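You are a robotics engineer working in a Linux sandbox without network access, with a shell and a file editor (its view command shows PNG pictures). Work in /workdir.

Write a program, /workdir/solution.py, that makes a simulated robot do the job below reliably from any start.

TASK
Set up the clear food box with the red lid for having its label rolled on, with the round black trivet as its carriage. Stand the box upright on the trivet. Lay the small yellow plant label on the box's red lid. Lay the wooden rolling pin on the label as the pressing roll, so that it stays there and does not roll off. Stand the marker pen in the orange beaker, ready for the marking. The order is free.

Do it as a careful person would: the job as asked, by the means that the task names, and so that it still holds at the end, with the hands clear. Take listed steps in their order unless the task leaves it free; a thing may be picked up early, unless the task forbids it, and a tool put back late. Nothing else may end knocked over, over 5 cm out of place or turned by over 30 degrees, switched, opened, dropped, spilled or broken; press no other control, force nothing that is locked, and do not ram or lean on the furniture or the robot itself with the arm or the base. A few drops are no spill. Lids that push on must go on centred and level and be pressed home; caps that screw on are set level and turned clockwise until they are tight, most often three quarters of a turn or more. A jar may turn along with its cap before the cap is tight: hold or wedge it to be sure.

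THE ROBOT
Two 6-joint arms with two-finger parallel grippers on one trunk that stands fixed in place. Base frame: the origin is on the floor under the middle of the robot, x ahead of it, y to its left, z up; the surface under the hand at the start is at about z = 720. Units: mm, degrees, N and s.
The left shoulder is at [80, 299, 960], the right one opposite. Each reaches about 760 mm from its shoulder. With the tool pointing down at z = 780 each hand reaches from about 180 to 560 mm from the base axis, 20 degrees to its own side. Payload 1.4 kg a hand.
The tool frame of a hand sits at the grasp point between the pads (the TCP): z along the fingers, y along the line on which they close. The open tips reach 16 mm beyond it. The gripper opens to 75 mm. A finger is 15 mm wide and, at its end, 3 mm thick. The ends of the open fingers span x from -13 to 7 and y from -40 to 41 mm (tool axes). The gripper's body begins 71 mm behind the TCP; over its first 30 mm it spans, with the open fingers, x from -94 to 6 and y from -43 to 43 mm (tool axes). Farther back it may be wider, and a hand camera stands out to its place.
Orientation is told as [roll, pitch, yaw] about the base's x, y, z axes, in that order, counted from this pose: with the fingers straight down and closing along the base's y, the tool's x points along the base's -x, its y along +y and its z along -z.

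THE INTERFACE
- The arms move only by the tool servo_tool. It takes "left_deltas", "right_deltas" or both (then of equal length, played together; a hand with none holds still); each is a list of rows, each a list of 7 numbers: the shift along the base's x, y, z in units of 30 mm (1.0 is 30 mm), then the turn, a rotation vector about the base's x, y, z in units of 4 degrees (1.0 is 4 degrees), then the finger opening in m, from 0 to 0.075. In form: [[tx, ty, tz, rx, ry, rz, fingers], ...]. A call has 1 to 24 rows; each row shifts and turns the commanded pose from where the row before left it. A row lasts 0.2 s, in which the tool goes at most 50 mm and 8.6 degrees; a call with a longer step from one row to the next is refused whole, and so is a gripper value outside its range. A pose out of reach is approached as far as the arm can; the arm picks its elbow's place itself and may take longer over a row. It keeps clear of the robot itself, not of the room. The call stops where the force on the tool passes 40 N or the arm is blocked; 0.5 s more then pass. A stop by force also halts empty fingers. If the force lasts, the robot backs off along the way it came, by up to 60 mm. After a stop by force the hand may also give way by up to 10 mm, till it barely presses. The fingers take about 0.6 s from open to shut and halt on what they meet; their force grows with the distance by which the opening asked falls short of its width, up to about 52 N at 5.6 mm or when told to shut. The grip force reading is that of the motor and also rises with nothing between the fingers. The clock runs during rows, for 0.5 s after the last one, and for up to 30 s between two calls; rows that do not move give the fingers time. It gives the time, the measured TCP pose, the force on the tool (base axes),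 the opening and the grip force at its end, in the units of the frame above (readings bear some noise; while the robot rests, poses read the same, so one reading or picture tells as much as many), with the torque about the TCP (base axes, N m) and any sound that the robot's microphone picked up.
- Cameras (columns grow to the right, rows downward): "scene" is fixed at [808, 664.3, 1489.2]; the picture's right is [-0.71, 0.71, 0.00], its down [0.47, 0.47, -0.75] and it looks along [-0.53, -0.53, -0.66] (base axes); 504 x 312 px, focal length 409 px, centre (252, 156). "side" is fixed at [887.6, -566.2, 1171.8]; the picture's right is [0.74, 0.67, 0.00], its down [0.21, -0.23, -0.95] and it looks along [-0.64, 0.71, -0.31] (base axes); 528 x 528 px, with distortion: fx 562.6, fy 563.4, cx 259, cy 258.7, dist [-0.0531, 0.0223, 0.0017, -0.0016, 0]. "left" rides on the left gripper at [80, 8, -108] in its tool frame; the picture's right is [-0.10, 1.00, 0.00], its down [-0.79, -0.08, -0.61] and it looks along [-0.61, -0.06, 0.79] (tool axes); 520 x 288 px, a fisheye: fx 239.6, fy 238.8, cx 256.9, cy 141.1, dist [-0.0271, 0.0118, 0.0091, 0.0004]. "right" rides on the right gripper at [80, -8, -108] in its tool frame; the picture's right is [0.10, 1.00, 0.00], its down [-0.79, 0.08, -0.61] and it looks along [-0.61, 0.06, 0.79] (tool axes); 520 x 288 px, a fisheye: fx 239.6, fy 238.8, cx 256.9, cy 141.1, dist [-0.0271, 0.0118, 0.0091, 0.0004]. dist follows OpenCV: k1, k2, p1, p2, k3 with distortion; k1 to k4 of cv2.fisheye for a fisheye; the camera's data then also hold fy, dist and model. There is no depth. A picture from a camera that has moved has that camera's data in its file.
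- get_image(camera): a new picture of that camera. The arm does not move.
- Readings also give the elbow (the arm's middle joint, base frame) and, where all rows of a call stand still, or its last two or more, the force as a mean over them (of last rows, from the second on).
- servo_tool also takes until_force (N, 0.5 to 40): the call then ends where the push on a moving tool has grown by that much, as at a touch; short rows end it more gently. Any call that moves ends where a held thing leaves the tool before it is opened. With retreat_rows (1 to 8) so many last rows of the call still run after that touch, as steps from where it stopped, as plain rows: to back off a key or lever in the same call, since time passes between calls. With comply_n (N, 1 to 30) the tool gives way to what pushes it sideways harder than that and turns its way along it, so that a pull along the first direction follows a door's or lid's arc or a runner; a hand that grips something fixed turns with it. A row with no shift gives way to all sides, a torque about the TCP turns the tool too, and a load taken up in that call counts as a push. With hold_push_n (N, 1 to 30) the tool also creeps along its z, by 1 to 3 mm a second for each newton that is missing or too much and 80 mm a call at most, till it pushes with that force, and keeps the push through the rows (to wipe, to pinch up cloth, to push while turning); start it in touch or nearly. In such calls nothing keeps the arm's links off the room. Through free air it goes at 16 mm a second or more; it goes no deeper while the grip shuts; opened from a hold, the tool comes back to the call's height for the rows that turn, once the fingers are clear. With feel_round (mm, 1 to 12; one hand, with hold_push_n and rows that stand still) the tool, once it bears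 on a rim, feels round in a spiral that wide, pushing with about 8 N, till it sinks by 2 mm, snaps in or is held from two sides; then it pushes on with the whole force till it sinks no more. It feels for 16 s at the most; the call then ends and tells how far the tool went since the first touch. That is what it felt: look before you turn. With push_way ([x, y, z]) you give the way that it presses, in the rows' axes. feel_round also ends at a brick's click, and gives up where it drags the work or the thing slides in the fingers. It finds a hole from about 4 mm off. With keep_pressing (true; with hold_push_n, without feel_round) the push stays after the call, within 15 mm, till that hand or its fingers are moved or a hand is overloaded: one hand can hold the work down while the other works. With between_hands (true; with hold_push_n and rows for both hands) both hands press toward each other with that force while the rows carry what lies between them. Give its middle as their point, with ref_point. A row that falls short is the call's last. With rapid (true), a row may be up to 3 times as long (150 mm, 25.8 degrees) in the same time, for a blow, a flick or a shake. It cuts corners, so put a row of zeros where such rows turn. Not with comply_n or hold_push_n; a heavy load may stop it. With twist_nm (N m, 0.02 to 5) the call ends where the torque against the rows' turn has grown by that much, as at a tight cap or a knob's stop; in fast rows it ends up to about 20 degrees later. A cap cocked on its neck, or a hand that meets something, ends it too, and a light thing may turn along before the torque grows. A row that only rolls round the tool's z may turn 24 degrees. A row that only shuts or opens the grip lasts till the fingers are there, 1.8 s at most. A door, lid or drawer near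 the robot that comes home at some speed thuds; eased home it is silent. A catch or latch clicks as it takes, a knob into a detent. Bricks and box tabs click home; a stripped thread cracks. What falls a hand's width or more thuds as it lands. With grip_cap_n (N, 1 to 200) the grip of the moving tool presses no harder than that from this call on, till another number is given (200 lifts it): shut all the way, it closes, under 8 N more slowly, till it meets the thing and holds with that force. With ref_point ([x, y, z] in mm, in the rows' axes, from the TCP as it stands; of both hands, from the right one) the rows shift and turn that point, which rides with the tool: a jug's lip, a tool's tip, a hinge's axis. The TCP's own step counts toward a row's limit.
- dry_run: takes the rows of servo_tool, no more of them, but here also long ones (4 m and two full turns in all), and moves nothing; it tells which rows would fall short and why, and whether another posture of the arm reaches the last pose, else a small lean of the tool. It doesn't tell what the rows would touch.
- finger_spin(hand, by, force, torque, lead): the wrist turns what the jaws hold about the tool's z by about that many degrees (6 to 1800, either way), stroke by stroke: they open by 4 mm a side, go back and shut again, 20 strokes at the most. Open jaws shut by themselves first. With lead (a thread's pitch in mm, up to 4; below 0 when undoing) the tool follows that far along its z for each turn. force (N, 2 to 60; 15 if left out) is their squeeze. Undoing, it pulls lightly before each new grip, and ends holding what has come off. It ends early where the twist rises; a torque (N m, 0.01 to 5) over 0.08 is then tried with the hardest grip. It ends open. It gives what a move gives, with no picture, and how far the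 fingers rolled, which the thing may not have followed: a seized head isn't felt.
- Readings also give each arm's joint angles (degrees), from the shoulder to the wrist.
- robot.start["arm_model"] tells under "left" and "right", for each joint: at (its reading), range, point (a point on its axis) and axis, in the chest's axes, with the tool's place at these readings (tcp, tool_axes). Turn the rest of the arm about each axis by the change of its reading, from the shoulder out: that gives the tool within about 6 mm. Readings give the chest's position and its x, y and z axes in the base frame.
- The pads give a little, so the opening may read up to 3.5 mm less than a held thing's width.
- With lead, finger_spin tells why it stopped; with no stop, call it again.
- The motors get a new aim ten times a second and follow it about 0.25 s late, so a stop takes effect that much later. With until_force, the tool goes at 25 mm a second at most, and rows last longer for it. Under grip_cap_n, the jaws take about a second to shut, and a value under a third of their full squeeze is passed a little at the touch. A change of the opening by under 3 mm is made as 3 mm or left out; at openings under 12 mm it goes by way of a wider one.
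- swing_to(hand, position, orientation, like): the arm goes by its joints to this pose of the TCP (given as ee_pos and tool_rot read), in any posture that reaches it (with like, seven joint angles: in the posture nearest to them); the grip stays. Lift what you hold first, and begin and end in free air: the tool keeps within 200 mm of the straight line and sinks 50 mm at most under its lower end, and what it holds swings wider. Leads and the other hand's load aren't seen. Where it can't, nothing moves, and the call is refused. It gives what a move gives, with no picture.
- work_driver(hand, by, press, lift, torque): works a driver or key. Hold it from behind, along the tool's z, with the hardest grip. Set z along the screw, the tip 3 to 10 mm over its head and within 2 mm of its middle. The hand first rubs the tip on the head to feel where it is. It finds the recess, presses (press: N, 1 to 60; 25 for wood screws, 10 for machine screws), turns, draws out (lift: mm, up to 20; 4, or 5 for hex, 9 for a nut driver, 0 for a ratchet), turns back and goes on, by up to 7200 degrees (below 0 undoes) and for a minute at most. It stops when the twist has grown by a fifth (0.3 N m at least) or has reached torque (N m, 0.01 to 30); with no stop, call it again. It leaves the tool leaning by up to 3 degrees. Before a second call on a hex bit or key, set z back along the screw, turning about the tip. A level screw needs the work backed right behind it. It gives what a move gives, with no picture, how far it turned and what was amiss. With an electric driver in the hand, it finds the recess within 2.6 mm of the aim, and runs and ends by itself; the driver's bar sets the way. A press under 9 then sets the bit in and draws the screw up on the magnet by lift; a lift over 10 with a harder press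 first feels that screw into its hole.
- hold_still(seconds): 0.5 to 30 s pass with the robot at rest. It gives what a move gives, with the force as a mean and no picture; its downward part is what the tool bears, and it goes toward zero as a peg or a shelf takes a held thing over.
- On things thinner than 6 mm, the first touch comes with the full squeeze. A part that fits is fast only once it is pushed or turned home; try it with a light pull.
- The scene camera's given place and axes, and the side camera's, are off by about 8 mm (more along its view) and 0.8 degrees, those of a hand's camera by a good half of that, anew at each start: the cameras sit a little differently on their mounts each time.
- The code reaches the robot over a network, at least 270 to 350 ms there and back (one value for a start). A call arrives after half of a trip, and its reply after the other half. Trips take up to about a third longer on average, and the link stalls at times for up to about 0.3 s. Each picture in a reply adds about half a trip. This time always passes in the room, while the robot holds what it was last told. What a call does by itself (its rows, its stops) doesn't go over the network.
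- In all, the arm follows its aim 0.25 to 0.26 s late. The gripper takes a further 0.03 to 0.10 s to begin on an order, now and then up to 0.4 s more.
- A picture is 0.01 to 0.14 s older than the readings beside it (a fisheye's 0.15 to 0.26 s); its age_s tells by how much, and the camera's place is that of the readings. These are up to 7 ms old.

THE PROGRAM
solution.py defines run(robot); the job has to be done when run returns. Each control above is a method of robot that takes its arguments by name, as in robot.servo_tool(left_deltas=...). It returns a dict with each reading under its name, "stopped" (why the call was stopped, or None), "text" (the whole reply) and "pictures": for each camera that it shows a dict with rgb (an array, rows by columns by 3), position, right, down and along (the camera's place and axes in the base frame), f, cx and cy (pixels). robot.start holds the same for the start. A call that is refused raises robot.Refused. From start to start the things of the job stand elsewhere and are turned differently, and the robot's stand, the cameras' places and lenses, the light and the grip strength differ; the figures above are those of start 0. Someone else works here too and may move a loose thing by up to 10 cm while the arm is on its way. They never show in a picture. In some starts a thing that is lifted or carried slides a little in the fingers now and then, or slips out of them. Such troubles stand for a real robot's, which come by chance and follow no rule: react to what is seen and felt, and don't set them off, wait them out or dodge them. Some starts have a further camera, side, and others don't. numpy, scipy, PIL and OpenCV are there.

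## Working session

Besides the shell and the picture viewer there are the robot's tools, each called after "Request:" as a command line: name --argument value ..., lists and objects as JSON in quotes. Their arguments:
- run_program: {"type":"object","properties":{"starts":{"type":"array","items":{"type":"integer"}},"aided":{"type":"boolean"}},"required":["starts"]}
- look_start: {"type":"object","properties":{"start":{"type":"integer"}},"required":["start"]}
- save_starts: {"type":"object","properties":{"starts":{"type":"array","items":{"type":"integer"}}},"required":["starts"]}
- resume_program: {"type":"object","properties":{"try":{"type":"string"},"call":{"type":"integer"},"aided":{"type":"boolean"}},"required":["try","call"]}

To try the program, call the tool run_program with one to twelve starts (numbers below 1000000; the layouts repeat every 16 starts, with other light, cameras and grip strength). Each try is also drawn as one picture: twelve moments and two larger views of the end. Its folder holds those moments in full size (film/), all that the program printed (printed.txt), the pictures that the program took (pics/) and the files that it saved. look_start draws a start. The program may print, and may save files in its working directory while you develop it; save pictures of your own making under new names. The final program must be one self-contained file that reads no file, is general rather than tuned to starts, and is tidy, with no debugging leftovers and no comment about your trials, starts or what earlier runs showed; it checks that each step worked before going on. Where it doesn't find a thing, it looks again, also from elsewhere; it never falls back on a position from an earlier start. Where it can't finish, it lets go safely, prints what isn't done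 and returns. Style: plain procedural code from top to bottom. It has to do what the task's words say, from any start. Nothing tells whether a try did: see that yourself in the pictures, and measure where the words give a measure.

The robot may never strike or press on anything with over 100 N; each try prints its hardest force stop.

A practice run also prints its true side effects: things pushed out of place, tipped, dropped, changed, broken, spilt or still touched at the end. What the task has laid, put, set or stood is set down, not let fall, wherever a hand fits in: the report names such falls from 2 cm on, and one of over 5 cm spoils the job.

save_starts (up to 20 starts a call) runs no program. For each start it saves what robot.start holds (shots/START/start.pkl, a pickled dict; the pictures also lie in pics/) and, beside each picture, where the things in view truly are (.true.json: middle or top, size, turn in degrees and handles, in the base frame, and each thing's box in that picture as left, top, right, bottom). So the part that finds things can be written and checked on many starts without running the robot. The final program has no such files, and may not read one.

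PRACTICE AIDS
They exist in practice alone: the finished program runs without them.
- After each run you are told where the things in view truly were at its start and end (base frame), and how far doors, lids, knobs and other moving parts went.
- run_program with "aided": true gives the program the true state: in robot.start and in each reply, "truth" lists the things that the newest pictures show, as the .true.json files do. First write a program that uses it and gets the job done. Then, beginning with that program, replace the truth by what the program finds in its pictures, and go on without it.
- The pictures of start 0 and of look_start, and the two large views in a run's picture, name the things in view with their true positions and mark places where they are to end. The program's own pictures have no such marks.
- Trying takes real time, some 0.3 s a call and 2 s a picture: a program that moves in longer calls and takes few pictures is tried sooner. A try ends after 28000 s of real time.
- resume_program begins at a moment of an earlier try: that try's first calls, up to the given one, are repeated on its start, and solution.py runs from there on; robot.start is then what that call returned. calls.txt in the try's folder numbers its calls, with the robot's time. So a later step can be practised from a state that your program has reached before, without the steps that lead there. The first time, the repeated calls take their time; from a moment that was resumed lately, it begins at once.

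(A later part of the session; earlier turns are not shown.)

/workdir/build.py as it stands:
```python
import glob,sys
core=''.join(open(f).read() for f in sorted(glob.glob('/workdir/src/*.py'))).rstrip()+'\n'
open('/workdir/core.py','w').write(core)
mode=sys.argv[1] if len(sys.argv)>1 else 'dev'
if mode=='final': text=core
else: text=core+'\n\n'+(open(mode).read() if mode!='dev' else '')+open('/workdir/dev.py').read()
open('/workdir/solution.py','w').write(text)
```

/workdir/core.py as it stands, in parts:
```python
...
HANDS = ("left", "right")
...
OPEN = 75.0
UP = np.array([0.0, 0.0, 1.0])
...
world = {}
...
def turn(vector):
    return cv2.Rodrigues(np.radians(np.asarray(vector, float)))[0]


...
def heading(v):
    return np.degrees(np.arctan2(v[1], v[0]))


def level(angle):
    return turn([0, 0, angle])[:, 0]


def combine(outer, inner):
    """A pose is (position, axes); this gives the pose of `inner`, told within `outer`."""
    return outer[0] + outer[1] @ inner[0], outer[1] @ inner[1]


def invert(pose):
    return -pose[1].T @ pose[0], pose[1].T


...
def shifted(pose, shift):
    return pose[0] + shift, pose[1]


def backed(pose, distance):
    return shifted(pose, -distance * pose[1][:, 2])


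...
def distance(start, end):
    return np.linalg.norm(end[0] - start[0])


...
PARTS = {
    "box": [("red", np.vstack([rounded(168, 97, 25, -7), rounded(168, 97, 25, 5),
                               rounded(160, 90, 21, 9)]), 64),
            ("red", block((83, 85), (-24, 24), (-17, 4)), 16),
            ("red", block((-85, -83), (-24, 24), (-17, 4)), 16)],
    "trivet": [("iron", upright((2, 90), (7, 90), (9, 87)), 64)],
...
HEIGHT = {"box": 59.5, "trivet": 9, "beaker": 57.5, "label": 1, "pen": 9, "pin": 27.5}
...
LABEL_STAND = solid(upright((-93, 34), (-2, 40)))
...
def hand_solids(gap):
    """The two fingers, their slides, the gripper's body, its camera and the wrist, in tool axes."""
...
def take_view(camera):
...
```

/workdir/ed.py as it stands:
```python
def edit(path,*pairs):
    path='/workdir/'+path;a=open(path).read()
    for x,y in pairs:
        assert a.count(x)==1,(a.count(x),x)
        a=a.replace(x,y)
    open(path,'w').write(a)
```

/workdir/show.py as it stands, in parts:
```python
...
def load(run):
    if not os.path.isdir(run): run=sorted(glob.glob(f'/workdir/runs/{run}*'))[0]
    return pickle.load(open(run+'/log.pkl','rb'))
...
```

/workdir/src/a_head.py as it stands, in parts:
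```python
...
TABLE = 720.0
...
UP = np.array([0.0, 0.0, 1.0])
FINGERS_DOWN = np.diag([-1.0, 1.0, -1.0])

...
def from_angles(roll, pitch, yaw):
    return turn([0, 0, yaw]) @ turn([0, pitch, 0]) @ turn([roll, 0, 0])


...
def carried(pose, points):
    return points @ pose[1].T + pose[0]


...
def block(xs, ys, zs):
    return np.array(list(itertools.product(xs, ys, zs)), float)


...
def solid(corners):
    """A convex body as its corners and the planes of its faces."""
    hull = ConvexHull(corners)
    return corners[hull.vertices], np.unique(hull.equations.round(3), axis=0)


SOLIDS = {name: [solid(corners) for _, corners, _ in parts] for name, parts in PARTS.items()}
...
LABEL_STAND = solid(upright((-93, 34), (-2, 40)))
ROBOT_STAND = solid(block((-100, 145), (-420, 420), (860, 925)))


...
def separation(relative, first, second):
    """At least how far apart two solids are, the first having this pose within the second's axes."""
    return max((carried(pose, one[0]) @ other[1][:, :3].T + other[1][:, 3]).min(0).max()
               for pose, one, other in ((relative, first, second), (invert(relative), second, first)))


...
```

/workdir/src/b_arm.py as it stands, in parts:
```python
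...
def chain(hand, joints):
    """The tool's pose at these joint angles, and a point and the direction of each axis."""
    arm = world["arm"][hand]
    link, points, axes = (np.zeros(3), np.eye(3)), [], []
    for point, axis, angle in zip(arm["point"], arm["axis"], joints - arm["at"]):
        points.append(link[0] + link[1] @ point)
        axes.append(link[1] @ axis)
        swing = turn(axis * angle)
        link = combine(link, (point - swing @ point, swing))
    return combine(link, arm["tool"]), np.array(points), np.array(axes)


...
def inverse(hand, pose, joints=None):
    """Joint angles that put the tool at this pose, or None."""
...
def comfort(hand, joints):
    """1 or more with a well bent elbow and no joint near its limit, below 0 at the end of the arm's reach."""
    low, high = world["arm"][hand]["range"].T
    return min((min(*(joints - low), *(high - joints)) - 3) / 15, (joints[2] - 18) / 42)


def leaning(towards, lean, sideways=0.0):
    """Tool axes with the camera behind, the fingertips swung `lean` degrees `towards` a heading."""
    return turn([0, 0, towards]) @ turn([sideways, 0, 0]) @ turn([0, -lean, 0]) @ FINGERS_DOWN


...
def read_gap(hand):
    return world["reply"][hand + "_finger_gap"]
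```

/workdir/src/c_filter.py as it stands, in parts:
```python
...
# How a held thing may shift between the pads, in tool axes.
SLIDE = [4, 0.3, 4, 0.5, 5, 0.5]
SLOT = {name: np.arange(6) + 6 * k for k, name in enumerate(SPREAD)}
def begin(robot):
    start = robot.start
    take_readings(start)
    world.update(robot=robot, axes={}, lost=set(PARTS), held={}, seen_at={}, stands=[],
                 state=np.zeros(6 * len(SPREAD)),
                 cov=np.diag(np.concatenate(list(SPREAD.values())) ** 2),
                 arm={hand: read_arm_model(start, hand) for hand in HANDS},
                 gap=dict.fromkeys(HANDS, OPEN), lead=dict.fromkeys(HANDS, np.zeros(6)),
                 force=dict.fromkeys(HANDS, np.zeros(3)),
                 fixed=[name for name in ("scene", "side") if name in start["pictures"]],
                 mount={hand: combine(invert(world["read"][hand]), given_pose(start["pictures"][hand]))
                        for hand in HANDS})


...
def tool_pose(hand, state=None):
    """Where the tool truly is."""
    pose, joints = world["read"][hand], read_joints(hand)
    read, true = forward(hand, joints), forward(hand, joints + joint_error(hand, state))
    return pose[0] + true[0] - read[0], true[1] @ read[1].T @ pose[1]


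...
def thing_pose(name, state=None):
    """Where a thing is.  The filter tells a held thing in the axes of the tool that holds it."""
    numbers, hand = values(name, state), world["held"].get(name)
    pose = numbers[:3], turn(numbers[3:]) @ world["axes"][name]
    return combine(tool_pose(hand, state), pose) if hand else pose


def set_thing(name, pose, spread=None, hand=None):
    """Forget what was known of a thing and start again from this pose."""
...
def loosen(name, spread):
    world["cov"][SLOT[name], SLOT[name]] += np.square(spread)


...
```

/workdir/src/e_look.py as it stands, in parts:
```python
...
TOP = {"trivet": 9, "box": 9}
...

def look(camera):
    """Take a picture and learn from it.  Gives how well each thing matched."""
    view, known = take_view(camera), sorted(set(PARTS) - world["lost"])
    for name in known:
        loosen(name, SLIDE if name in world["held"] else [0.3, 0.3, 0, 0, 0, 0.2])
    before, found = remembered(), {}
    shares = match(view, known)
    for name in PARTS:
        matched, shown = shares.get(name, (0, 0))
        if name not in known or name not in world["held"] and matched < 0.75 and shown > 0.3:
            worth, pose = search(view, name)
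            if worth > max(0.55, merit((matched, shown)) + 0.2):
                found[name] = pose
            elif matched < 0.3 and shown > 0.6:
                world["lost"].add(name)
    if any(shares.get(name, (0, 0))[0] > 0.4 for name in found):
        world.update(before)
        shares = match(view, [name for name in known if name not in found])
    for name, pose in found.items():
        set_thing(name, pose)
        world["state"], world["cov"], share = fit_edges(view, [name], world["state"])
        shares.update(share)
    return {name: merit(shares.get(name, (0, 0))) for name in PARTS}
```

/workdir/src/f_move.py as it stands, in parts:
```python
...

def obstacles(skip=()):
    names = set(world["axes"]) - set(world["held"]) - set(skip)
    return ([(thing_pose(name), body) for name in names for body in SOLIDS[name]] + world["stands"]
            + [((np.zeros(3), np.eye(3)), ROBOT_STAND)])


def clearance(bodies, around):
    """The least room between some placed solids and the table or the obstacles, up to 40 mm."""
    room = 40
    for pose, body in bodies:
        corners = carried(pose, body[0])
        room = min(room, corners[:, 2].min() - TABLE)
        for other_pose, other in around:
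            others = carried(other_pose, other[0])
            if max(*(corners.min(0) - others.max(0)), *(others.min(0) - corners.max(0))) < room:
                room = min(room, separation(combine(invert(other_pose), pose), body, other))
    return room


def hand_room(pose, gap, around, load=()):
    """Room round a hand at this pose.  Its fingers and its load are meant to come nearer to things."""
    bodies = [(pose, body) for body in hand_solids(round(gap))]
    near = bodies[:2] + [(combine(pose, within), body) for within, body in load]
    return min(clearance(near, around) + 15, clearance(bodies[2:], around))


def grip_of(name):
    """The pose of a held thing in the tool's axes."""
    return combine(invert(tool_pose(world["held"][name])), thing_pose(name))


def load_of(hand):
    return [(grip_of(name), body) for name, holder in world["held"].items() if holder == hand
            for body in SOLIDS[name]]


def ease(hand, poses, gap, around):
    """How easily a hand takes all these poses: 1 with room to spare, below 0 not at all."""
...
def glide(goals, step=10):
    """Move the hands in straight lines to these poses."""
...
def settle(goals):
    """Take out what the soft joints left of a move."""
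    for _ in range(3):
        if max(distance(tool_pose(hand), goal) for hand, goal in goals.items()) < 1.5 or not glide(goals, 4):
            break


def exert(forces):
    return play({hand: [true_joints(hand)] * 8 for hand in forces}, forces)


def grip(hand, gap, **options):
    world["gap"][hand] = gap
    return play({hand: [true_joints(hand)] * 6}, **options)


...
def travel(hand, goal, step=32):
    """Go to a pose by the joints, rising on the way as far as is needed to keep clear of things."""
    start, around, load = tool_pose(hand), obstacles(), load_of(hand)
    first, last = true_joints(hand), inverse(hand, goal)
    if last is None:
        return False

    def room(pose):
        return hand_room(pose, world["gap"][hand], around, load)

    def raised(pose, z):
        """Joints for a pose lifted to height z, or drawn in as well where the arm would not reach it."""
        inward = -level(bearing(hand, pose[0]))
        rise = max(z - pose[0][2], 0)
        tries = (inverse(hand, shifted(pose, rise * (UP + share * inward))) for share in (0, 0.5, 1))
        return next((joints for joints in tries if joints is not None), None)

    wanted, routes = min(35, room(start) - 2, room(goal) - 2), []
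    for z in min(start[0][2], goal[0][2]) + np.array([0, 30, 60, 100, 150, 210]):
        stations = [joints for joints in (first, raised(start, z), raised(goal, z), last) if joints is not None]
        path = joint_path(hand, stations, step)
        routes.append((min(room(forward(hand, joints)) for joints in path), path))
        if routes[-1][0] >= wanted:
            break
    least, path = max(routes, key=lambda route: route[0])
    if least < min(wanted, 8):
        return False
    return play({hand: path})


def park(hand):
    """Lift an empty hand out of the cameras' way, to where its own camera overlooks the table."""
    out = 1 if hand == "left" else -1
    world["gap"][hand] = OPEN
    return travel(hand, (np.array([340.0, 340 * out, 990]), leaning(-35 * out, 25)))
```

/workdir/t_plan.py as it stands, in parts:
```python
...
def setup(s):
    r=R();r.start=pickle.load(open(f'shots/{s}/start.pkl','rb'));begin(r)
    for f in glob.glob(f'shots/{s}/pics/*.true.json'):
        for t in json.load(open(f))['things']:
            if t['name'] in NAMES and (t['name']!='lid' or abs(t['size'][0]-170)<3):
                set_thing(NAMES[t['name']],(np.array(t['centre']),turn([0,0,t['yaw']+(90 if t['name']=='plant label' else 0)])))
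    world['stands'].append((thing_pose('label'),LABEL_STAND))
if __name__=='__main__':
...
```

```bash
cd /workdir && python3 - <<'E'
from ed import edit
edit('src/e_look.py',('''def look(camera):
    """Take a picture and learn from it.  Gives how well each thing matched."""
    view, known = take_view(camera), sorted(set(PARTS) - world["lost"])
    for name in known:
        loosen(name, SLIDE if name in world["held"] else [0.3, 0.3, 0, 0, 0, 0.2])
''','''def look(camera, wanted):
    """Take a picture and learn from it, seeking the wanted things if they are not where they were.

    Gives how well each thing matched.
    """
    view, known = take_view(camera), sorted(set(PARTS) - world["lost"])
    for name in known:
        loosen(name, SLIDE[name] if world["held"].get(name) == camera else [0.3, 0.3, 0, 0, 0, 0.2])
'''),("    for name in PARTS:\n        matched, shown","    for name in wanted:\n        matched, shown"))
edit('src/c_filter.py',("SLIDE = [4, 0.3, 4, 0.5, 5, 0.5]",'SLIDE = dict.fromkeys(PARTS, [4, 0.3, 3, 0.5, 4, 0.5]) | {"box": [2, 1, 2, 2, 2, 2]}'),
("stands=[],","stands=[], sunk=set(),"))
edit('src/f_move.py',('''    world["gap"][hand] = OPEN
    return travel(hand, (np.array([340.0, 340 * out, 990]), leaning(-35 * out, 25)))
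''','''    goal = np.array([340.0, 340 * out, 990]), leaning(-35 * out, 25)
    world["gap"][hand] = OPEN
    return distance(tool_pose(hand), goal) < 30 or travel(hand, goal)
'''))
E
cat > src/g_steps.py <<'E'
# ---------------------------------------------------------------- carrying with one hand

SUPPORT = {"pen": "beaker", "box": "trivet", "label": "box", "pin": "box"}
WIDTH = {"pen": 18, "label": 11, "pin": 55}
OPENING = {"pen": 40, "label": 32, "pin": 74}
SQUEEZE = {"pen": 30, "label": 8, "pin": 60}
WEIGHT = {"pen": 0, "label": 0, "pin": 4.3}
RISE = {"pen": 140, "label": 60, "pin": 60}


def confirm(name, cameras):
    """Look again.  True if the thing is seen, and about where it was thought to be."""
    before = thing_pose(name)
    merits = [look(camera, [name])[name] for camera in cameras]
    return name not in world["lost"] and max(merits) > 0.45 and distance(before, thing_pose(name)) < 20


def pinch(name, along, axes, floor):
    """A grip at a point along a thing, as deep as may be with the open fingertips not below `floor`."""
    depth = -min((corners @ axes[2]).min() for corners, _ in hand_solids(OPENING[name])[:2])
    return backed((np.array([along, 0.0, 0.0]), axes), max(depth + floor, 0) / -axes[2, 2])


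def grips(name):
    """Poses of the tool, in a thing's own axes, in which it may be taken."""
    if name == "pen":
        return [pinch(name, 49 * level(end)[0], leaning(end, lean, sideways), -9)
                for end, lean, sideways in itertools.product((0, 180), (-20, -10, 0, 15), (0, -8, 8))]
    if name == "label":
        return [pinch(name, 0, leaning(end, lean), -6) for lean in (30, 20, 40, 10, 0) for end in (0, 180)]
    return [pinch(name, 0, leaning(end, lean, sideways), -23)
            for sideways, lean, end in itertools.product((0, -10, 10, -20, 20), (15, 25, 0), (0, 180))]


def settings(name):
    """Poses, in the axes of its support, in which a thing may be let go."""
    if name == "pen":
        slants = [(turn([0, 0, towards]) @ turn([0, end * (90 - tilt), 0]), towards)
                  for tilt, towards, end in itertools.product((10, 20), range(0, 360, 20), (1, -1))]
        return [(np.array([0, 0, 67.5 * abs(axes[2, 0]) - 45]) - 6 * level(towards), axes) for axes, towards in slants]
    if name == "label":
        return [(36 * level(end) + 10.5 * UP, turn([0, 0, end])) for end in (0, 180)]
    label = combine(invert(thing_pose("box")), thing_pose("label"))[0]
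    return [(label * [0.7, 0.7, 0] + 37 * UP, turn([0, 0, end]) @ turn([roll, 0, 0]))
            for roll, end in itertools.product((0, -10, 10, -20, 20), (0, 180))]


def best_setting(hand, name, within):
    """The easiest way to let go a thing that has this pose in the tool, and how easy it is."""
    around, rated = obstacles([name]), []
    for setting in settings(name):
        thing = combine(thing_pose(SUPPORT[name]), setting)
        tool = combine(thing, invert(within))
        worth = ease(hand, [tool, shifted(tool, RISE[name] * UP), backed(tool, 60)], OPENING[name], around)
        rated.append((worth, setting))
    return max(rated, key=lambda option: option[0])


def best_grip(name):
    """The hand and grip with which a thing is most easily both taken and put, and how easy that is."""
    around, rated = obstacles(), []
    for hand, hold in itertools.product(HANDS, grips(name)):
        tool = combine(thing_pose(name), hold)
        poses = [tool, backed(tool, 100), shifted(tool, 50 * UP)]
        rated.append((ease(hand, poses, OPENING[name], around), hand, hold))
    best = (0, None, None)
    for worth, hand, hold in sorted(rated, key=lambda option: -option[0]):
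        if worth > best[0]:
            worth = min(worth, best_setting(hand, name, invert(hold))[0])
            best = max(best, (worth, hand, hold), key=lambda option: option[0])
    return best


def holds(hand, name):
    return abs(read_gap(hand) - WIDTH[name]) < 7


def take(name):
    """Pick a thing up.  Gives the hand that holds it, or None."""
    _, hand, hold = best_grip(name)
    if hand is None:
        return None

    def goal(back):
        return {hand: backed(combine(thing_pose(name), hold), back)}

    world["gap"][hand] = OPENING[name]
    if not (travel(hand, goal(100)[hand]) and confirm(name, [hand, "scene"])
            and glide(goal(35)) and confirm(name, [hand]) and glide(goal(5), 7)):
        return None
    look(hand, [])
    glide(goal(0), 4)
    settle(goal(0))
    grip(hand, 0, grip_cap_n=SQUEEZE[name])
    if holds(hand, name):
        set_thing(name, thing_pose(name), [3, 3, 3, 4, 4, 4], hand)
        exert({hand: WEIGHT[name] * UP})
        glide({hand: shifted(tool_pose(hand), 50 * UP)})
        if holds(hand, name) and look(hand, [])[name] > 0.3:
            return hand
    return None


def let_go(hand, name):
    """Hand the weight over to the support, open gently and draw the fingers straight back."""
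    exert({hand: np.zeros(3)})
    pose = thing_pose(name)
    grip(hand, WIDTH[name] + 4)
    grip(hand, OPENING[name])
    set_thing(name, pose, [4, 4, 1.5, 0.5, 2, 4])
    glide({hand: backed(tool_pose(hand), 60)}, 8)


def put(hand, name):
    """Set a held thing down on its support."""
    worth, setting = best_setting(hand, name, grip_of(name))

    def goal(rise):
        thing = shifted(combine(thing_pose(SUPPORT[name]), setting), rise * UP)
        return {hand: combine(thing, invert(grip_of(name)))}

    if not (travel(hand, goal(RISE[name])[hand], 22) and confirm(SUPPORT[name], [hand, "scene"])):
        return False
    for rise in (RISE[name] / 2, 10):
        glide(goal(rise), 8)
        look(hand, [])
        look("scene", [])
    glide(goal(0), 4)
    settle(goal(0))
    let_go(hand, name)
    if name == "pen":
        world["lost"].add(name)
        world["sunk"].add(name)
    return True


# ---------------------------------------------------------------- carrying the box between both hands

def lid_grips(hand):
    """Poses, in the box's axes, in which shut fingers bear on this hand's end of the lid."""
    out = 1 if hand == "left" else -1
    end = 0 if out * thing_pose("box")[1][1, 0] > 0 else 180
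    for towards, lean, sideways in ((90, 15, 24), (90, 30, 24), (30, 47, 0), (15, 47, 0)):
        axes = leaning(end + 180 + out * towards, lean, -out * sideways)
        yield 88.5 * level(end) - 7 * UP - axes @ [-9, 0, 10], axes


def carry_box():
    def target(rise):
        return thing_pose("trivet")[0] + (TOP["trivet"] + HEIGHT["box"] + rise) * UP, start[1]

    def outward(hand):
        return thing_pose("box")[1][:, 0] * np.sign(hold[hand][0][0])

    def beside(out, back):
        return {hand: backed(shifted(combine(thing_pose("box"), hold[hand]), out * outward(hand)), back)
                for hand in HANDS}

    def rate(hand, hold):
        poses = [combine(box, hold) for box in (start, shifted(start, 35 * UP), target(20), target(0))]
        return ease(hand, poses + [backed(poses[0], 100), backed(poses[-1], 60)], 0, obstacles(["box"]))

    def bring(box, step):
        ok = glide({hand: combine(box, hold[hand]) for hand in HANDS}, step)
        return ok and min(look(hand, [])["box"] for hand in ("right", "left")) > 0.4

    start = thing_pose("box")
    hold = {hand: max(lid_grips(hand), key=functools.partial(rate, hand)) for hand in HANDS}
    world["gap"] = dict.fromkeys(HANDS, 0)
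    for hand in HANDS:
        if not (travel(hand, beside(10, 100)[hand]) and confirm("box", [hand])):
            return False
    if not (glide(beside(10, 35)) and confirm("box", HANDS) and glide(beside(6, 3), 7)
            and confirm("box", HANDS) and confirm("trivet", ["scene"])):
        return False
    glide(beside(3, 0), 4)
    settle(beside(3, 0))
    glide(beside(0, 0), 4)
    exert({hand: 0.4 * UP - 4 * outward(hand) for hand in HANDS})
    loosen("box", [3, 3, 0, 0, 0, 2])
    confirm("box", HANDS)
    start = thing_pose("box")
    hold = {hand: combine(invert(start), tool_pose(hand)) for hand in HANDS}
    set_thing("box", start, SLIDE["box"], "right")
    if bring(shifted(start, 38 * UP), 8) and bring(target(22), 14):
        bring(target(-1), 4)
    exert(dict.fromkeys(HANDS, np.zeros(3)))
    set_thing("box", (np.r_[thing_pose("box")[0][:2], target(0)[0][2]], start[1]), [4, 4, 0.5, 0.2, 0.2, 4])
    glide({hand: shifted(tool_pose(hand), 12 * outward(hand)) for hand in HANDS}, 5)
    glide({hand: backed(tool_pose(hand), 60) for hand in HANDS})
    return True


# ---------------------------------------------------------------- the job

def survey():
    for hand in HANDS:
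        park(hand)
    for camera in world["fixed"] + list(HANDS):
        look(camera, [name for name in PARTS if name not in world["sunk"]])


def run(robot):
    begin(robot)
    survey()
    world["stands"].append((thing_pose("label"), LABEL_STAND))
    for name in SUPPORT:
        if name == "box":
            carry_box()
        else:
            hand = take(name)
            if not (hand and put(hand, name)):
                return
        survey()
E
python3 build.py final; cat > t_plan2.py <<'E'
from t_plan import *
def desc(A): 
    z=A[:,2];return 'tilt %2.0f->%4.0f cam %4.0f'%(np.degrees(np.arccos(-z[2])),heading(z),heading(A[:,0]))
for s in range(16):
    setup(s);line=f'{s:2d} '
    for name in ('pen','label','pin'):
        if name=='label': set_thing('box',(thing_pose('trivet')[0]+68.5*UP,thing_pose('box')[1]))
        t=time.time();w,h,hold=best_grip(name)
        if h is None: line+=f'| {name} NONE ';continue
        w2,st=best_setting(h,name,invert(hold));g=combine(thing_pose(SUPPORT[name]),st)
        line+=f'| {name} {h[0]} {w:.2f} {w2:.2f} {desc(combine(thing_pose(name),hold)[1])} / {desc(combine(g,hold)[1])} {time.time()-t:.0f}s '
        set_thing(name,g)
    print(line,flush=True)
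E
OMP_NUM_THREADS=1 python3 t_plan2.py
```

```text
 0 | pen l 0.61 0.94 tilt 20->  90 cam   90 / tilt 60->  57 cam -123 1s | label l 0.36 0.36 tilt 40->   0 cam  180 / tilt 40-> -90 cam   90 0s | pin l 0.91 0.91 tilt  0->   0 cam   93 / tilt 10->  -0 cam   90 0s 
 1 | pen l 0.61 0.99 tilt  8-> -31 cam -121 / tilt 80-> -41 cam  147 1s | label NONE | pin l 0.89 1.00 tilt 25-> -40 cam   83 / tilt 33-> -28 cam   82 1s 
 2 | pen l 0.14 0.14 tilt 17->  69 cam -140 / tilt 85->  49 cam -161 1s | label l 0.36 0.36 tilt 40->   0 cam  180 / tilt 40-> -90 cam   90 0s | pin r 0.89 0.89 tilt 18-> 123 cam  -93 / tilt 18->  57 cam  -87 1s 
 3 | pen l 0.61 0.96 tilt 10-> 174 cam  174 / tilt 70-> -47 cam  133 1s | label l 0.36 0.36 tilt 40->   0 cam  180 / tilt 40-> -90 cam   90 0s | pin r 0.91 0.91 tilt  0->   0 cam  -94 / tilt 10->   0 cam  -90 1s 
 4 | pen l 0.61 1.00 tilt 21-> -54 cam  -78 / tilt 60-> -52 cam  132 1s | label l 0.36 0.36 tilt 40->   0 cam  180 / tilt 40-> -90 cam   90 0s | pin r 0.89 0.89 tilt 18-> 123 cam  -93 / tilt 18->  57 cam  -87 1s 
 5 | pen l 0.61 0.98 tilt  8-> 147 cam   57 / tilt 80-> -51 cam  137 1s | label NONE | pin l 0.89 1.00 tilt 25-> -38 cam   85 / tilt 33-> -28 cam   82 1s 
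 6 | pen l 0.61 0.65 tilt  8-> 141 cam   51 / tilt 70-> -50 cam  139 1s | label l 0.36 0.36 tilt 40->   0 cam  180 / tilt 40-> -90 cam   90 0s | pin l 0.89 0.89 tilt 18->-120 cam   96 / tilt 18-> -57 cam   87 1s 
 7 | pen l 0.61 0.94 tilt 20->-109 cam -109 / tilt 60->  14 cam -166 1s | label NONE | pin l 0.89 1.00 tilt 25-> -45 cam   78 / tilt 42-> -23 cam   80 0s 
 8 | pen l 0.61 0.99 tilt 13-> 102 cam   63 / tilt 70-> -52 cam  132 1s | label l 0.36 0.36 tilt 40->   0 cam  180 / tilt 40-> -90 cam   90 0s | pin l 0.89 0.89 tilt 25-> -38 cam   85 / tilt 25-> -38 cam   85 1s 
 9 | pen l 0.61 0.94 tilt 20->  82 cam   82 / tilt 60-> -47 cam  133 1s | label l 0.36 0.36 tilt 40->   0 cam  180 / tilt 40-> -90 cam   90 0s | pin l 0.89 0.89 tilt 18-> -58 cam   86 / tilt 18-> -57 cam   87 1s 
10 | pen l 0.61 0.99 tilt 13->  72 cam  111 / tilt 70-> -28 cam  148 1s | label l 0.36 0.36 tilt 40->   0 cam  180 / tilt 40-> -90 cam   90 0s | pin l 0.89 0.89 tilt 32-> -57 cam   78 / tilt 32-> -54 cam   81 1s 
11 | pen l 0.27 0.27 tilt 15->  69 cam -111 / tilt 85-> -54 cam  126 2s | label NONE | pin l 0.89 1.00 tilt 25-> -38 cam   85 / tilt 33-> -28 cam   82 1s 
12 | pen NONE | label l 0.36 0.36 tilt 40->   0 cam  180 / tilt 40-> -90 cam   90 0s | pin l 0.89 0.89 tilt 18->-123 cam   93 / tilt 18-> -57 cam   87 1s 
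13 | pen NONE | label NONE | pin l 0.89 1.00 tilt 18-> -55 cam   89 / tilt 33-> -28 cam   82 0s 
14 | pen l 0.61 0.96 tilt 10-> 146 cam  146 / tilt 70-> -49 cam  131 1s | label l 0.36 0.36 tilt 40->   0 cam  180 / tilt 40-> -90 cam   90 0s | pin l 0.89 1.00 tilt 25-> -38 cam   85 / tilt 18-> -57 cam   87 0s 
15 | pen l 0.61 0.99 tilt 13-> -78 cam -117 / tilt 70-> -25 cam  159 1s | label NONE | pin l 0.89 1.00 tilt 25-> -42 cam   81 / tilt 33-> -28 cam   82 1s 
```

```bash
cd /workdir && python3 - <<'E'
from ed import edit
s=open('src/f_move.py').read()
a=s.index('def obstacles(');b=s.index('def grip_of')
s=s[:a]+'''def obstacles(skip=()):
    """Placed solids that a hand has to keep clear of."""
    things = [(name, thing_pose(name), body) for name in world["axes"] if name not in world["held"]
              for body in SOLIDS[name]]
    return [(pose, body, carried(pose, body[0])) for name, pose, body in things + world["fixtures"]
            if name not in skip]


def clearance(pose, bodies, around):
    """The least room between some solids at this pose and the obstacles, up to 40 mm."""
    room = 40
    for body in bodies:
        corners = carried(pose, body[0])
        for other_pose, other, others in around:
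            if max(*(corners.min(0) - others.max(0)), *(others.min(0) - corners.max(0))) < room:
                room = min(room, separation(combine(invert(other_pose), pose), body, other))
    return room


'''+s[b:]
a=s.index('def load_of(');b=s.index('def aim')
s=s[:a]+'''def ease(hand, poses, gap, touched):
    """How easily a hand takes all these poses: 1 with room to spare, below 0 not at all.

    Its fingers alone may meet the `touched` things.
    """
    worth, bodies, around, untouched = 1, hand_solids(gap), obstacles(), obstacles(touched)
    for pose in poses:
        joints = inverse(hand, pose)
        if joints is None:
            return -9
        room = min(clearance(pose, bodies[:2], untouched) + 5, clearance(pose, bodies[2:], around))
        worth = min(worth, comfort(hand, joints), (room - 4) / 18)
    return worth


'''+s[b:]
s=s.replace("start, around, load = tool_pose(hand), obstacles(), load_of(hand)","start, around = tool_pose(hand), obstacles()\n    load = {name: grip_of(name) for name, holder in world[\"held\"].items() if holder == hand}")
s=s.replace('''        return hand_room(pose, world["gap"][hand], around, load)''','''        return min([clearance(pose, hand_solids(round(max(read_gap(hand), world["gap"][hand]))), around)]
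                   + [clearance(combine(pose, within), SOLIDS[name], around) for name, within in load.items()])''')
s=s.replace("min(35, room(start)","min(28, room(start)")
open('src/f_move.py','w').write(s)
edit('src/a_head.py',("ROBOT_STAND = solid(block((-100, 145), (-420, 420), (860, 925)))","""ROBOT_STAND = solid(block((-100, 145), (-420, 420), (860, 925)))
TABLE_TOP = solid(block((200, 1200), (-1000, 1000), (TABLE - 40, TABLE)))"""),
("FINGERS_DOWN = np","BASE = (np.zeros(3), np.eye(3))\nFINGERS_DOWN = np"))
edit('src/b_arm.py',("(np.zeros(3), np.eye(3)), [], []","BASE, [], []"))
edit('src/c_filter.py',("stands=[], sunk=set(),","sunk=set(),\n                 fixtures=[(\"table\", BASE, TABLE_TOP), (\"robot\", BASE, ROBOT_STAND)],"))
edit('src/g_steps.py',('''    around, rated = obstacles([name]), []
    for setting in settings(name):''','''    rated = []
    for setting in settings(name):'''),
("backed(tool, 60)], OPENING[name], around)\n        rated.append((worth, setting))","backed(tool, 60)], OPENING[name],\n                     [name, SUPPORT[name], \"label\"])\n        rated.append((worth - 0.1 * len(rated) / len(settings(name)), setting))"),
("around, rated = obstacles(), []","rated = []"),
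("OPENING[name], around), hand, hold","OPENING[name], [name, \"table\"] + [\"stand\"] * (name == \"label\")), hand, hold"),
('0, obstacles(["box"]))','0, ["box"])'),
('world["stands"].append((thing_pose("label"), LABEL_STAND))','world["fixtures"].append(("stand", thing_pose("label"), LABEL_STAND))'),
('''        return [(36 * level(end) + 10.5 * UP, turn([0, 0, end])) for end in (0, 180)]''',
'''        return [(70 * level(end) - 34 * level(end + askew) + (10.5 + abs(roll) / 4) * UP, from_angles(roll, 0, end + askew))
                for roll, askew, end in itertools.product((0, -10, 10), (0, -10, 10, -20, 20), (0, 180))]'''))
edit('t_plan.py',("world['stands'].append((thing_pose('label'),LABEL_STAND))","world['fixtures'].append(('stand',thing_pose('label'),LABEL_STAND))"))
E
python3 build.py final; OMP_NUM_THREADS=1 python3 t_plan2.py; python3 - <<'E'
from t_plan import *
setup(12);print(world['arm']['left']['range'].T)
for s in (12,13,11,2):
  setup(s);print(s)
  for hold,(end,lean,side) in zip(grips('pen'),itertools.product((0, 180), (-20, -10, 0, 15), (0, -8, 8))):
    if side: continue
    tool=combine(thing_pose('pen'),hold);q=inverse('left',tool)
    print('  ',end,lean,q,q is not None and [round(clearance(tool,[b],obstacles(['table','pen'] if k<2 else []))) for k,b in enumerate(hand_solids(40))],round(ease('left',[tool,backed(tool,100),shifted(tool,50*UP)],40,['pen','table']),2),round(best_setting('left','pen',invert(hold))[0],2))
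E
```

```text
 0 | pen l 0.97 0.97 tilt 13->  52 cam   91 / tilt 70-> -15 cam  161 2s | label l 1.00 1.00 tilt 30->   0 cam  180 / tilt 30-> -90 cam   90 0s | pin l 0.97 0.97 tilt 10->   3 cam   93 / tilt 20->  -0 cam   90 0s 
 1 | pen l 0.98 0.98 tilt 13->  21 cam   60 / tilt 70-> -65 cam  111 6s | label l 0.91 0.91 tilt 40->   0 cam  180 / tilt 41-> -58 cam  102 0s | pin r 0.99 0.99 tilt 25->  36 cam  -87 / tilt 25->  38 cam  -85 1s 
 2 | pen l 0.12 0.22 tilt 15->  42 cam -138 / tilt 85->  61 cam -119 1s | label l 0.99 0.99 tilt 40->   0 cam  180 / tilt 40-> -80 cam  100 0s | pin r 1.00 1.00 tilt 25->  38 cam  -85 / tilt 25->  38 cam  -85 1s 
 3 | pen l 0.97 0.97 tilt 13->-148 cam  173 / tilt 70-> -55 cam  129 3s | label l 1.00 1.00 tilt 40->   0 cam  180 / tilt 40-> -90 cam   90 1s | pin r 1.00 1.00 tilt 10->  -4 cam  -94 / tilt 10->  -0 cam  -90 0s 
 4 | pen l 1.00 1.00 tilt 10-> 105 cam  105 / tilt 70->  57 cam -123 1s | label l 0.99 0.99 tilt 40->   0 cam  180 / tilt 40-> -80 cam  100 0s | pin r 1.00 1.00 tilt 25->  38 cam  -85 / tilt 25->  38 cam  -85 1s 
 5 | pen l 0.48 0.97 tilt  8-> 147 cam   57 / tilt 80-> -31 cam  157 2s | label l 0.92 0.92 tilt 40->   0 cam  180 / tilt 41-> -68 cam   92 0s | pin r 1.00 1.00 tilt 10->  -0 cam  -90 / tilt 10->  -0 cam  -90 1s 
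 6 | pen l 0.66 0.95 tilt  8-> 141 cam   51 / tilt 70-> -30 cam  159 1s | label l 1.00 1.00 tilt 30->   0 cam  180 / tilt 30-> -90 cam   90 0s | pin l 0.96 0.96 tilt 10->   3 cam   93 / tilt 20->   0 cam   90 0s 
 7 | pen l 0.97 0.97 tilt 10->-109 cam -109 / tilt 70-> -46 cam  134 3s | label l 0.79 0.81 tilt 40->   0 cam  180 / tilt 41-> -58 cam  102 0s | pin r 1.00 1.00 tilt 25->  31 cam  -92 / tilt 25->  38 cam  -85 1s 
 8 | pen l 1.00 1.00 tilt 13-> -78 cam -117 / tilt 70-> -12 cam  172 1s | label l 0.99 0.99 tilt 40->   0 cam  180 / tilt 40-> -80 cam  100 1s | pin l 1.00 1.00 tilt 25-> -38 cam   85 / tilt 25-> -38 cam   85 0s 
 9 | pen l 0.99 0.99 tilt 10->  82 cam   82 / tilt 70-> -47 cam  133 3s | label l 1.00 1.00 tilt 30->   0 cam  180 / tilt 30-> -90 cam   90 0s | pin l 0.97 0.97 tilt 10->  -1 cam   89 / tilt 20->  -0 cam   90 1s 
10 | pen l 0.95 0.95 tilt  8->  20 cam  110 / tilt 80-> -48 cam  124 2s | label l 0.97 0.97 tilt 40->   0 cam  180 / tilt 40-> -70 cam  110 0s | pin l 0.96 0.96 tilt 25-> -41 cam   82 / tilt 33-> -28 cam   82 1s 
11 | pen l 0.18 0.18 tilt 15->  69 cam -111 / tilt 85-> -54 cam  126 2s | label l 0.91 0.91 tilt 40->   0 cam  180 / tilt 41-> -58 cam  102 0s | pin r 1.00 1.00 tilt 10->  -0 cam  -90 / tilt 10->  -0 cam  -90 0s 
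12 | pen NONE | label l 1.00 1.00 tilt 30->   0 cam  180 / tilt 30-> -90 cam   90 0s | pin l 1.00 1.00 tilt 25-> -38 cam   85 / tilt 25-> -38 cam   85 0s 
13 | pen NONE | label l 0.92 0.92 tilt 40->   0 cam  180 / tilt 41-> -68 cam   92 0s | pin r 0.97 0.97 tilt 25->  40 cam  -83 / tilt 33->  28 cam  -82 1s 
14 | pen l 1.00 1.00 tilt 10-> 146 cam  146 / tilt 70-> -49 cam  131 2s | label l 1.00 1.00 tilt 30->   0 cam  180 / tilt 30-> -90 cam   90 0s | pin l 1.00 1.00 tilt 25-> -38 cam   85 / tilt 25-> -38 cam   85 0s 
15 | pen l 0.95 0.95 tilt  8-> -26 cam -116 / tilt 80-> -25 cam  163 1s | label l 0.92 0.92 tilt 40->   0 cam  180 / tilt 41-> -68 cam   92 0s | pin l 0.96 0.96 tilt 25-> -42 cam   81 / tilt 33-> -28 cam   82 1s 
[[-148.  -88.    2.  -88.    2. -118.]
 [ 173.  118.  175.   88.  178.  118.]]
12
   0 -20 None False -9 0.99
   0 -10 [ 8.2 68.3 56.8 64.9 90.8 -4.7] [9, -32, -36, -21, 20, 1] -2.25 0.99
   0 0 [ 7.9 56.7 77.6 45.7 90.  -5.1] [10, -23, -21, -8, 37, 22] -1.39 0.94
   0 15 [  7.3  44.3 101.2  19.5  88.5  -5.5] [17, -6, -10, 6, 40, 33] -0.8 -0.11
   180 -20 None False -9 1.0
   180 -10 None False -9 1.0
   180 0 None False -9 0.95
   180 15 None False -9 -0.05
13
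   0 -20 None False -9 0.96
   0 -10 None False -9 0.96
   0 0 None False -9 0.91
   0 15 None False -9 0.21
   180 -20 None False -9 0.99
   180 -10 None False -9 0.99
   180 0 None False -9 0.94
   180 15 [ 2.9 62.5 64.8 40.1 98.3 33. ] [40, -1, -19, -11, 40, 19] -1.26 0.21
11
   0 -20 [ 50.2  62.8  71.8  55.5 107.4 -59.2] [19, -29, -22, -8, 40, 13] -1.56 0.98
   0 -10 [ 47.1  56.6  80.4  47.4  99.  -63.5] [24, -25, -5, 11, 40, 36] -1.32 0.98
   0 0 [ 43.6  51.9  87.3  40.8  90.  -67.4] [24, -19, 15, 31, 40, 40] -0.98 0.93
   0 15 [ 37.7  47.3  94.8  33.5  75.6 -72.8] [32, -6, 26, 40, 40, 40] -0.25 0.11
   180 -20 [10.1 51.7 94.8 37.5 70.4 78.4] [3, 32, -21, -36, 40, -42] -2.58 1.0
   180 -10 [14.  48.3 97.4 35.6 80.1 82.9] [9, 35, -13, -24, 40, -19] -1.54 1.0
   180 0 [18.2 46.3 98.7 35.1 90.  87.2] [18, 40, -2, -7, 40, 2] -0.6 0.95
   180 15 [ 24.9  45.6  98.   37.4 105.   94. ] [35, 40, 16, 16, 32, 29] 0.66 0.18
2
   0 -20 [  31.1   42.5  114.6   16.8  109.1 -107.9] [14, -5, -18, -7, 40, 15] -1.22 0.99
   0 -10 [  27.    41.7  111.1   23.6   99.3 -111.3] [25, 8, -3, 12, 40, 38] -0.41 0.99
   0 0 [  22.8   42.6  106.1   31.3   90.  -115.2] [35, 16, 14, 30, 40, 40] -0.01 0.94
   0 15 None False -9 0.23
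   180 -20 None False -9 1.0
   180 -10 [ 0.2 74.2 44.6 68.6 83.3 41.8] [9, 40, 3, 11, 40, 19] -9 1.0
   180 0 [ 2.5 63.3 64.4 52.3 90.  44.5] [10, 40, 3, 11, 40, 19] -0.06 0.95
   180 15 [  6.7  52.9  84.1  33.  101.2  47.7] [18, 40, 6, 14, 40, 19] 0.12 0.22
```

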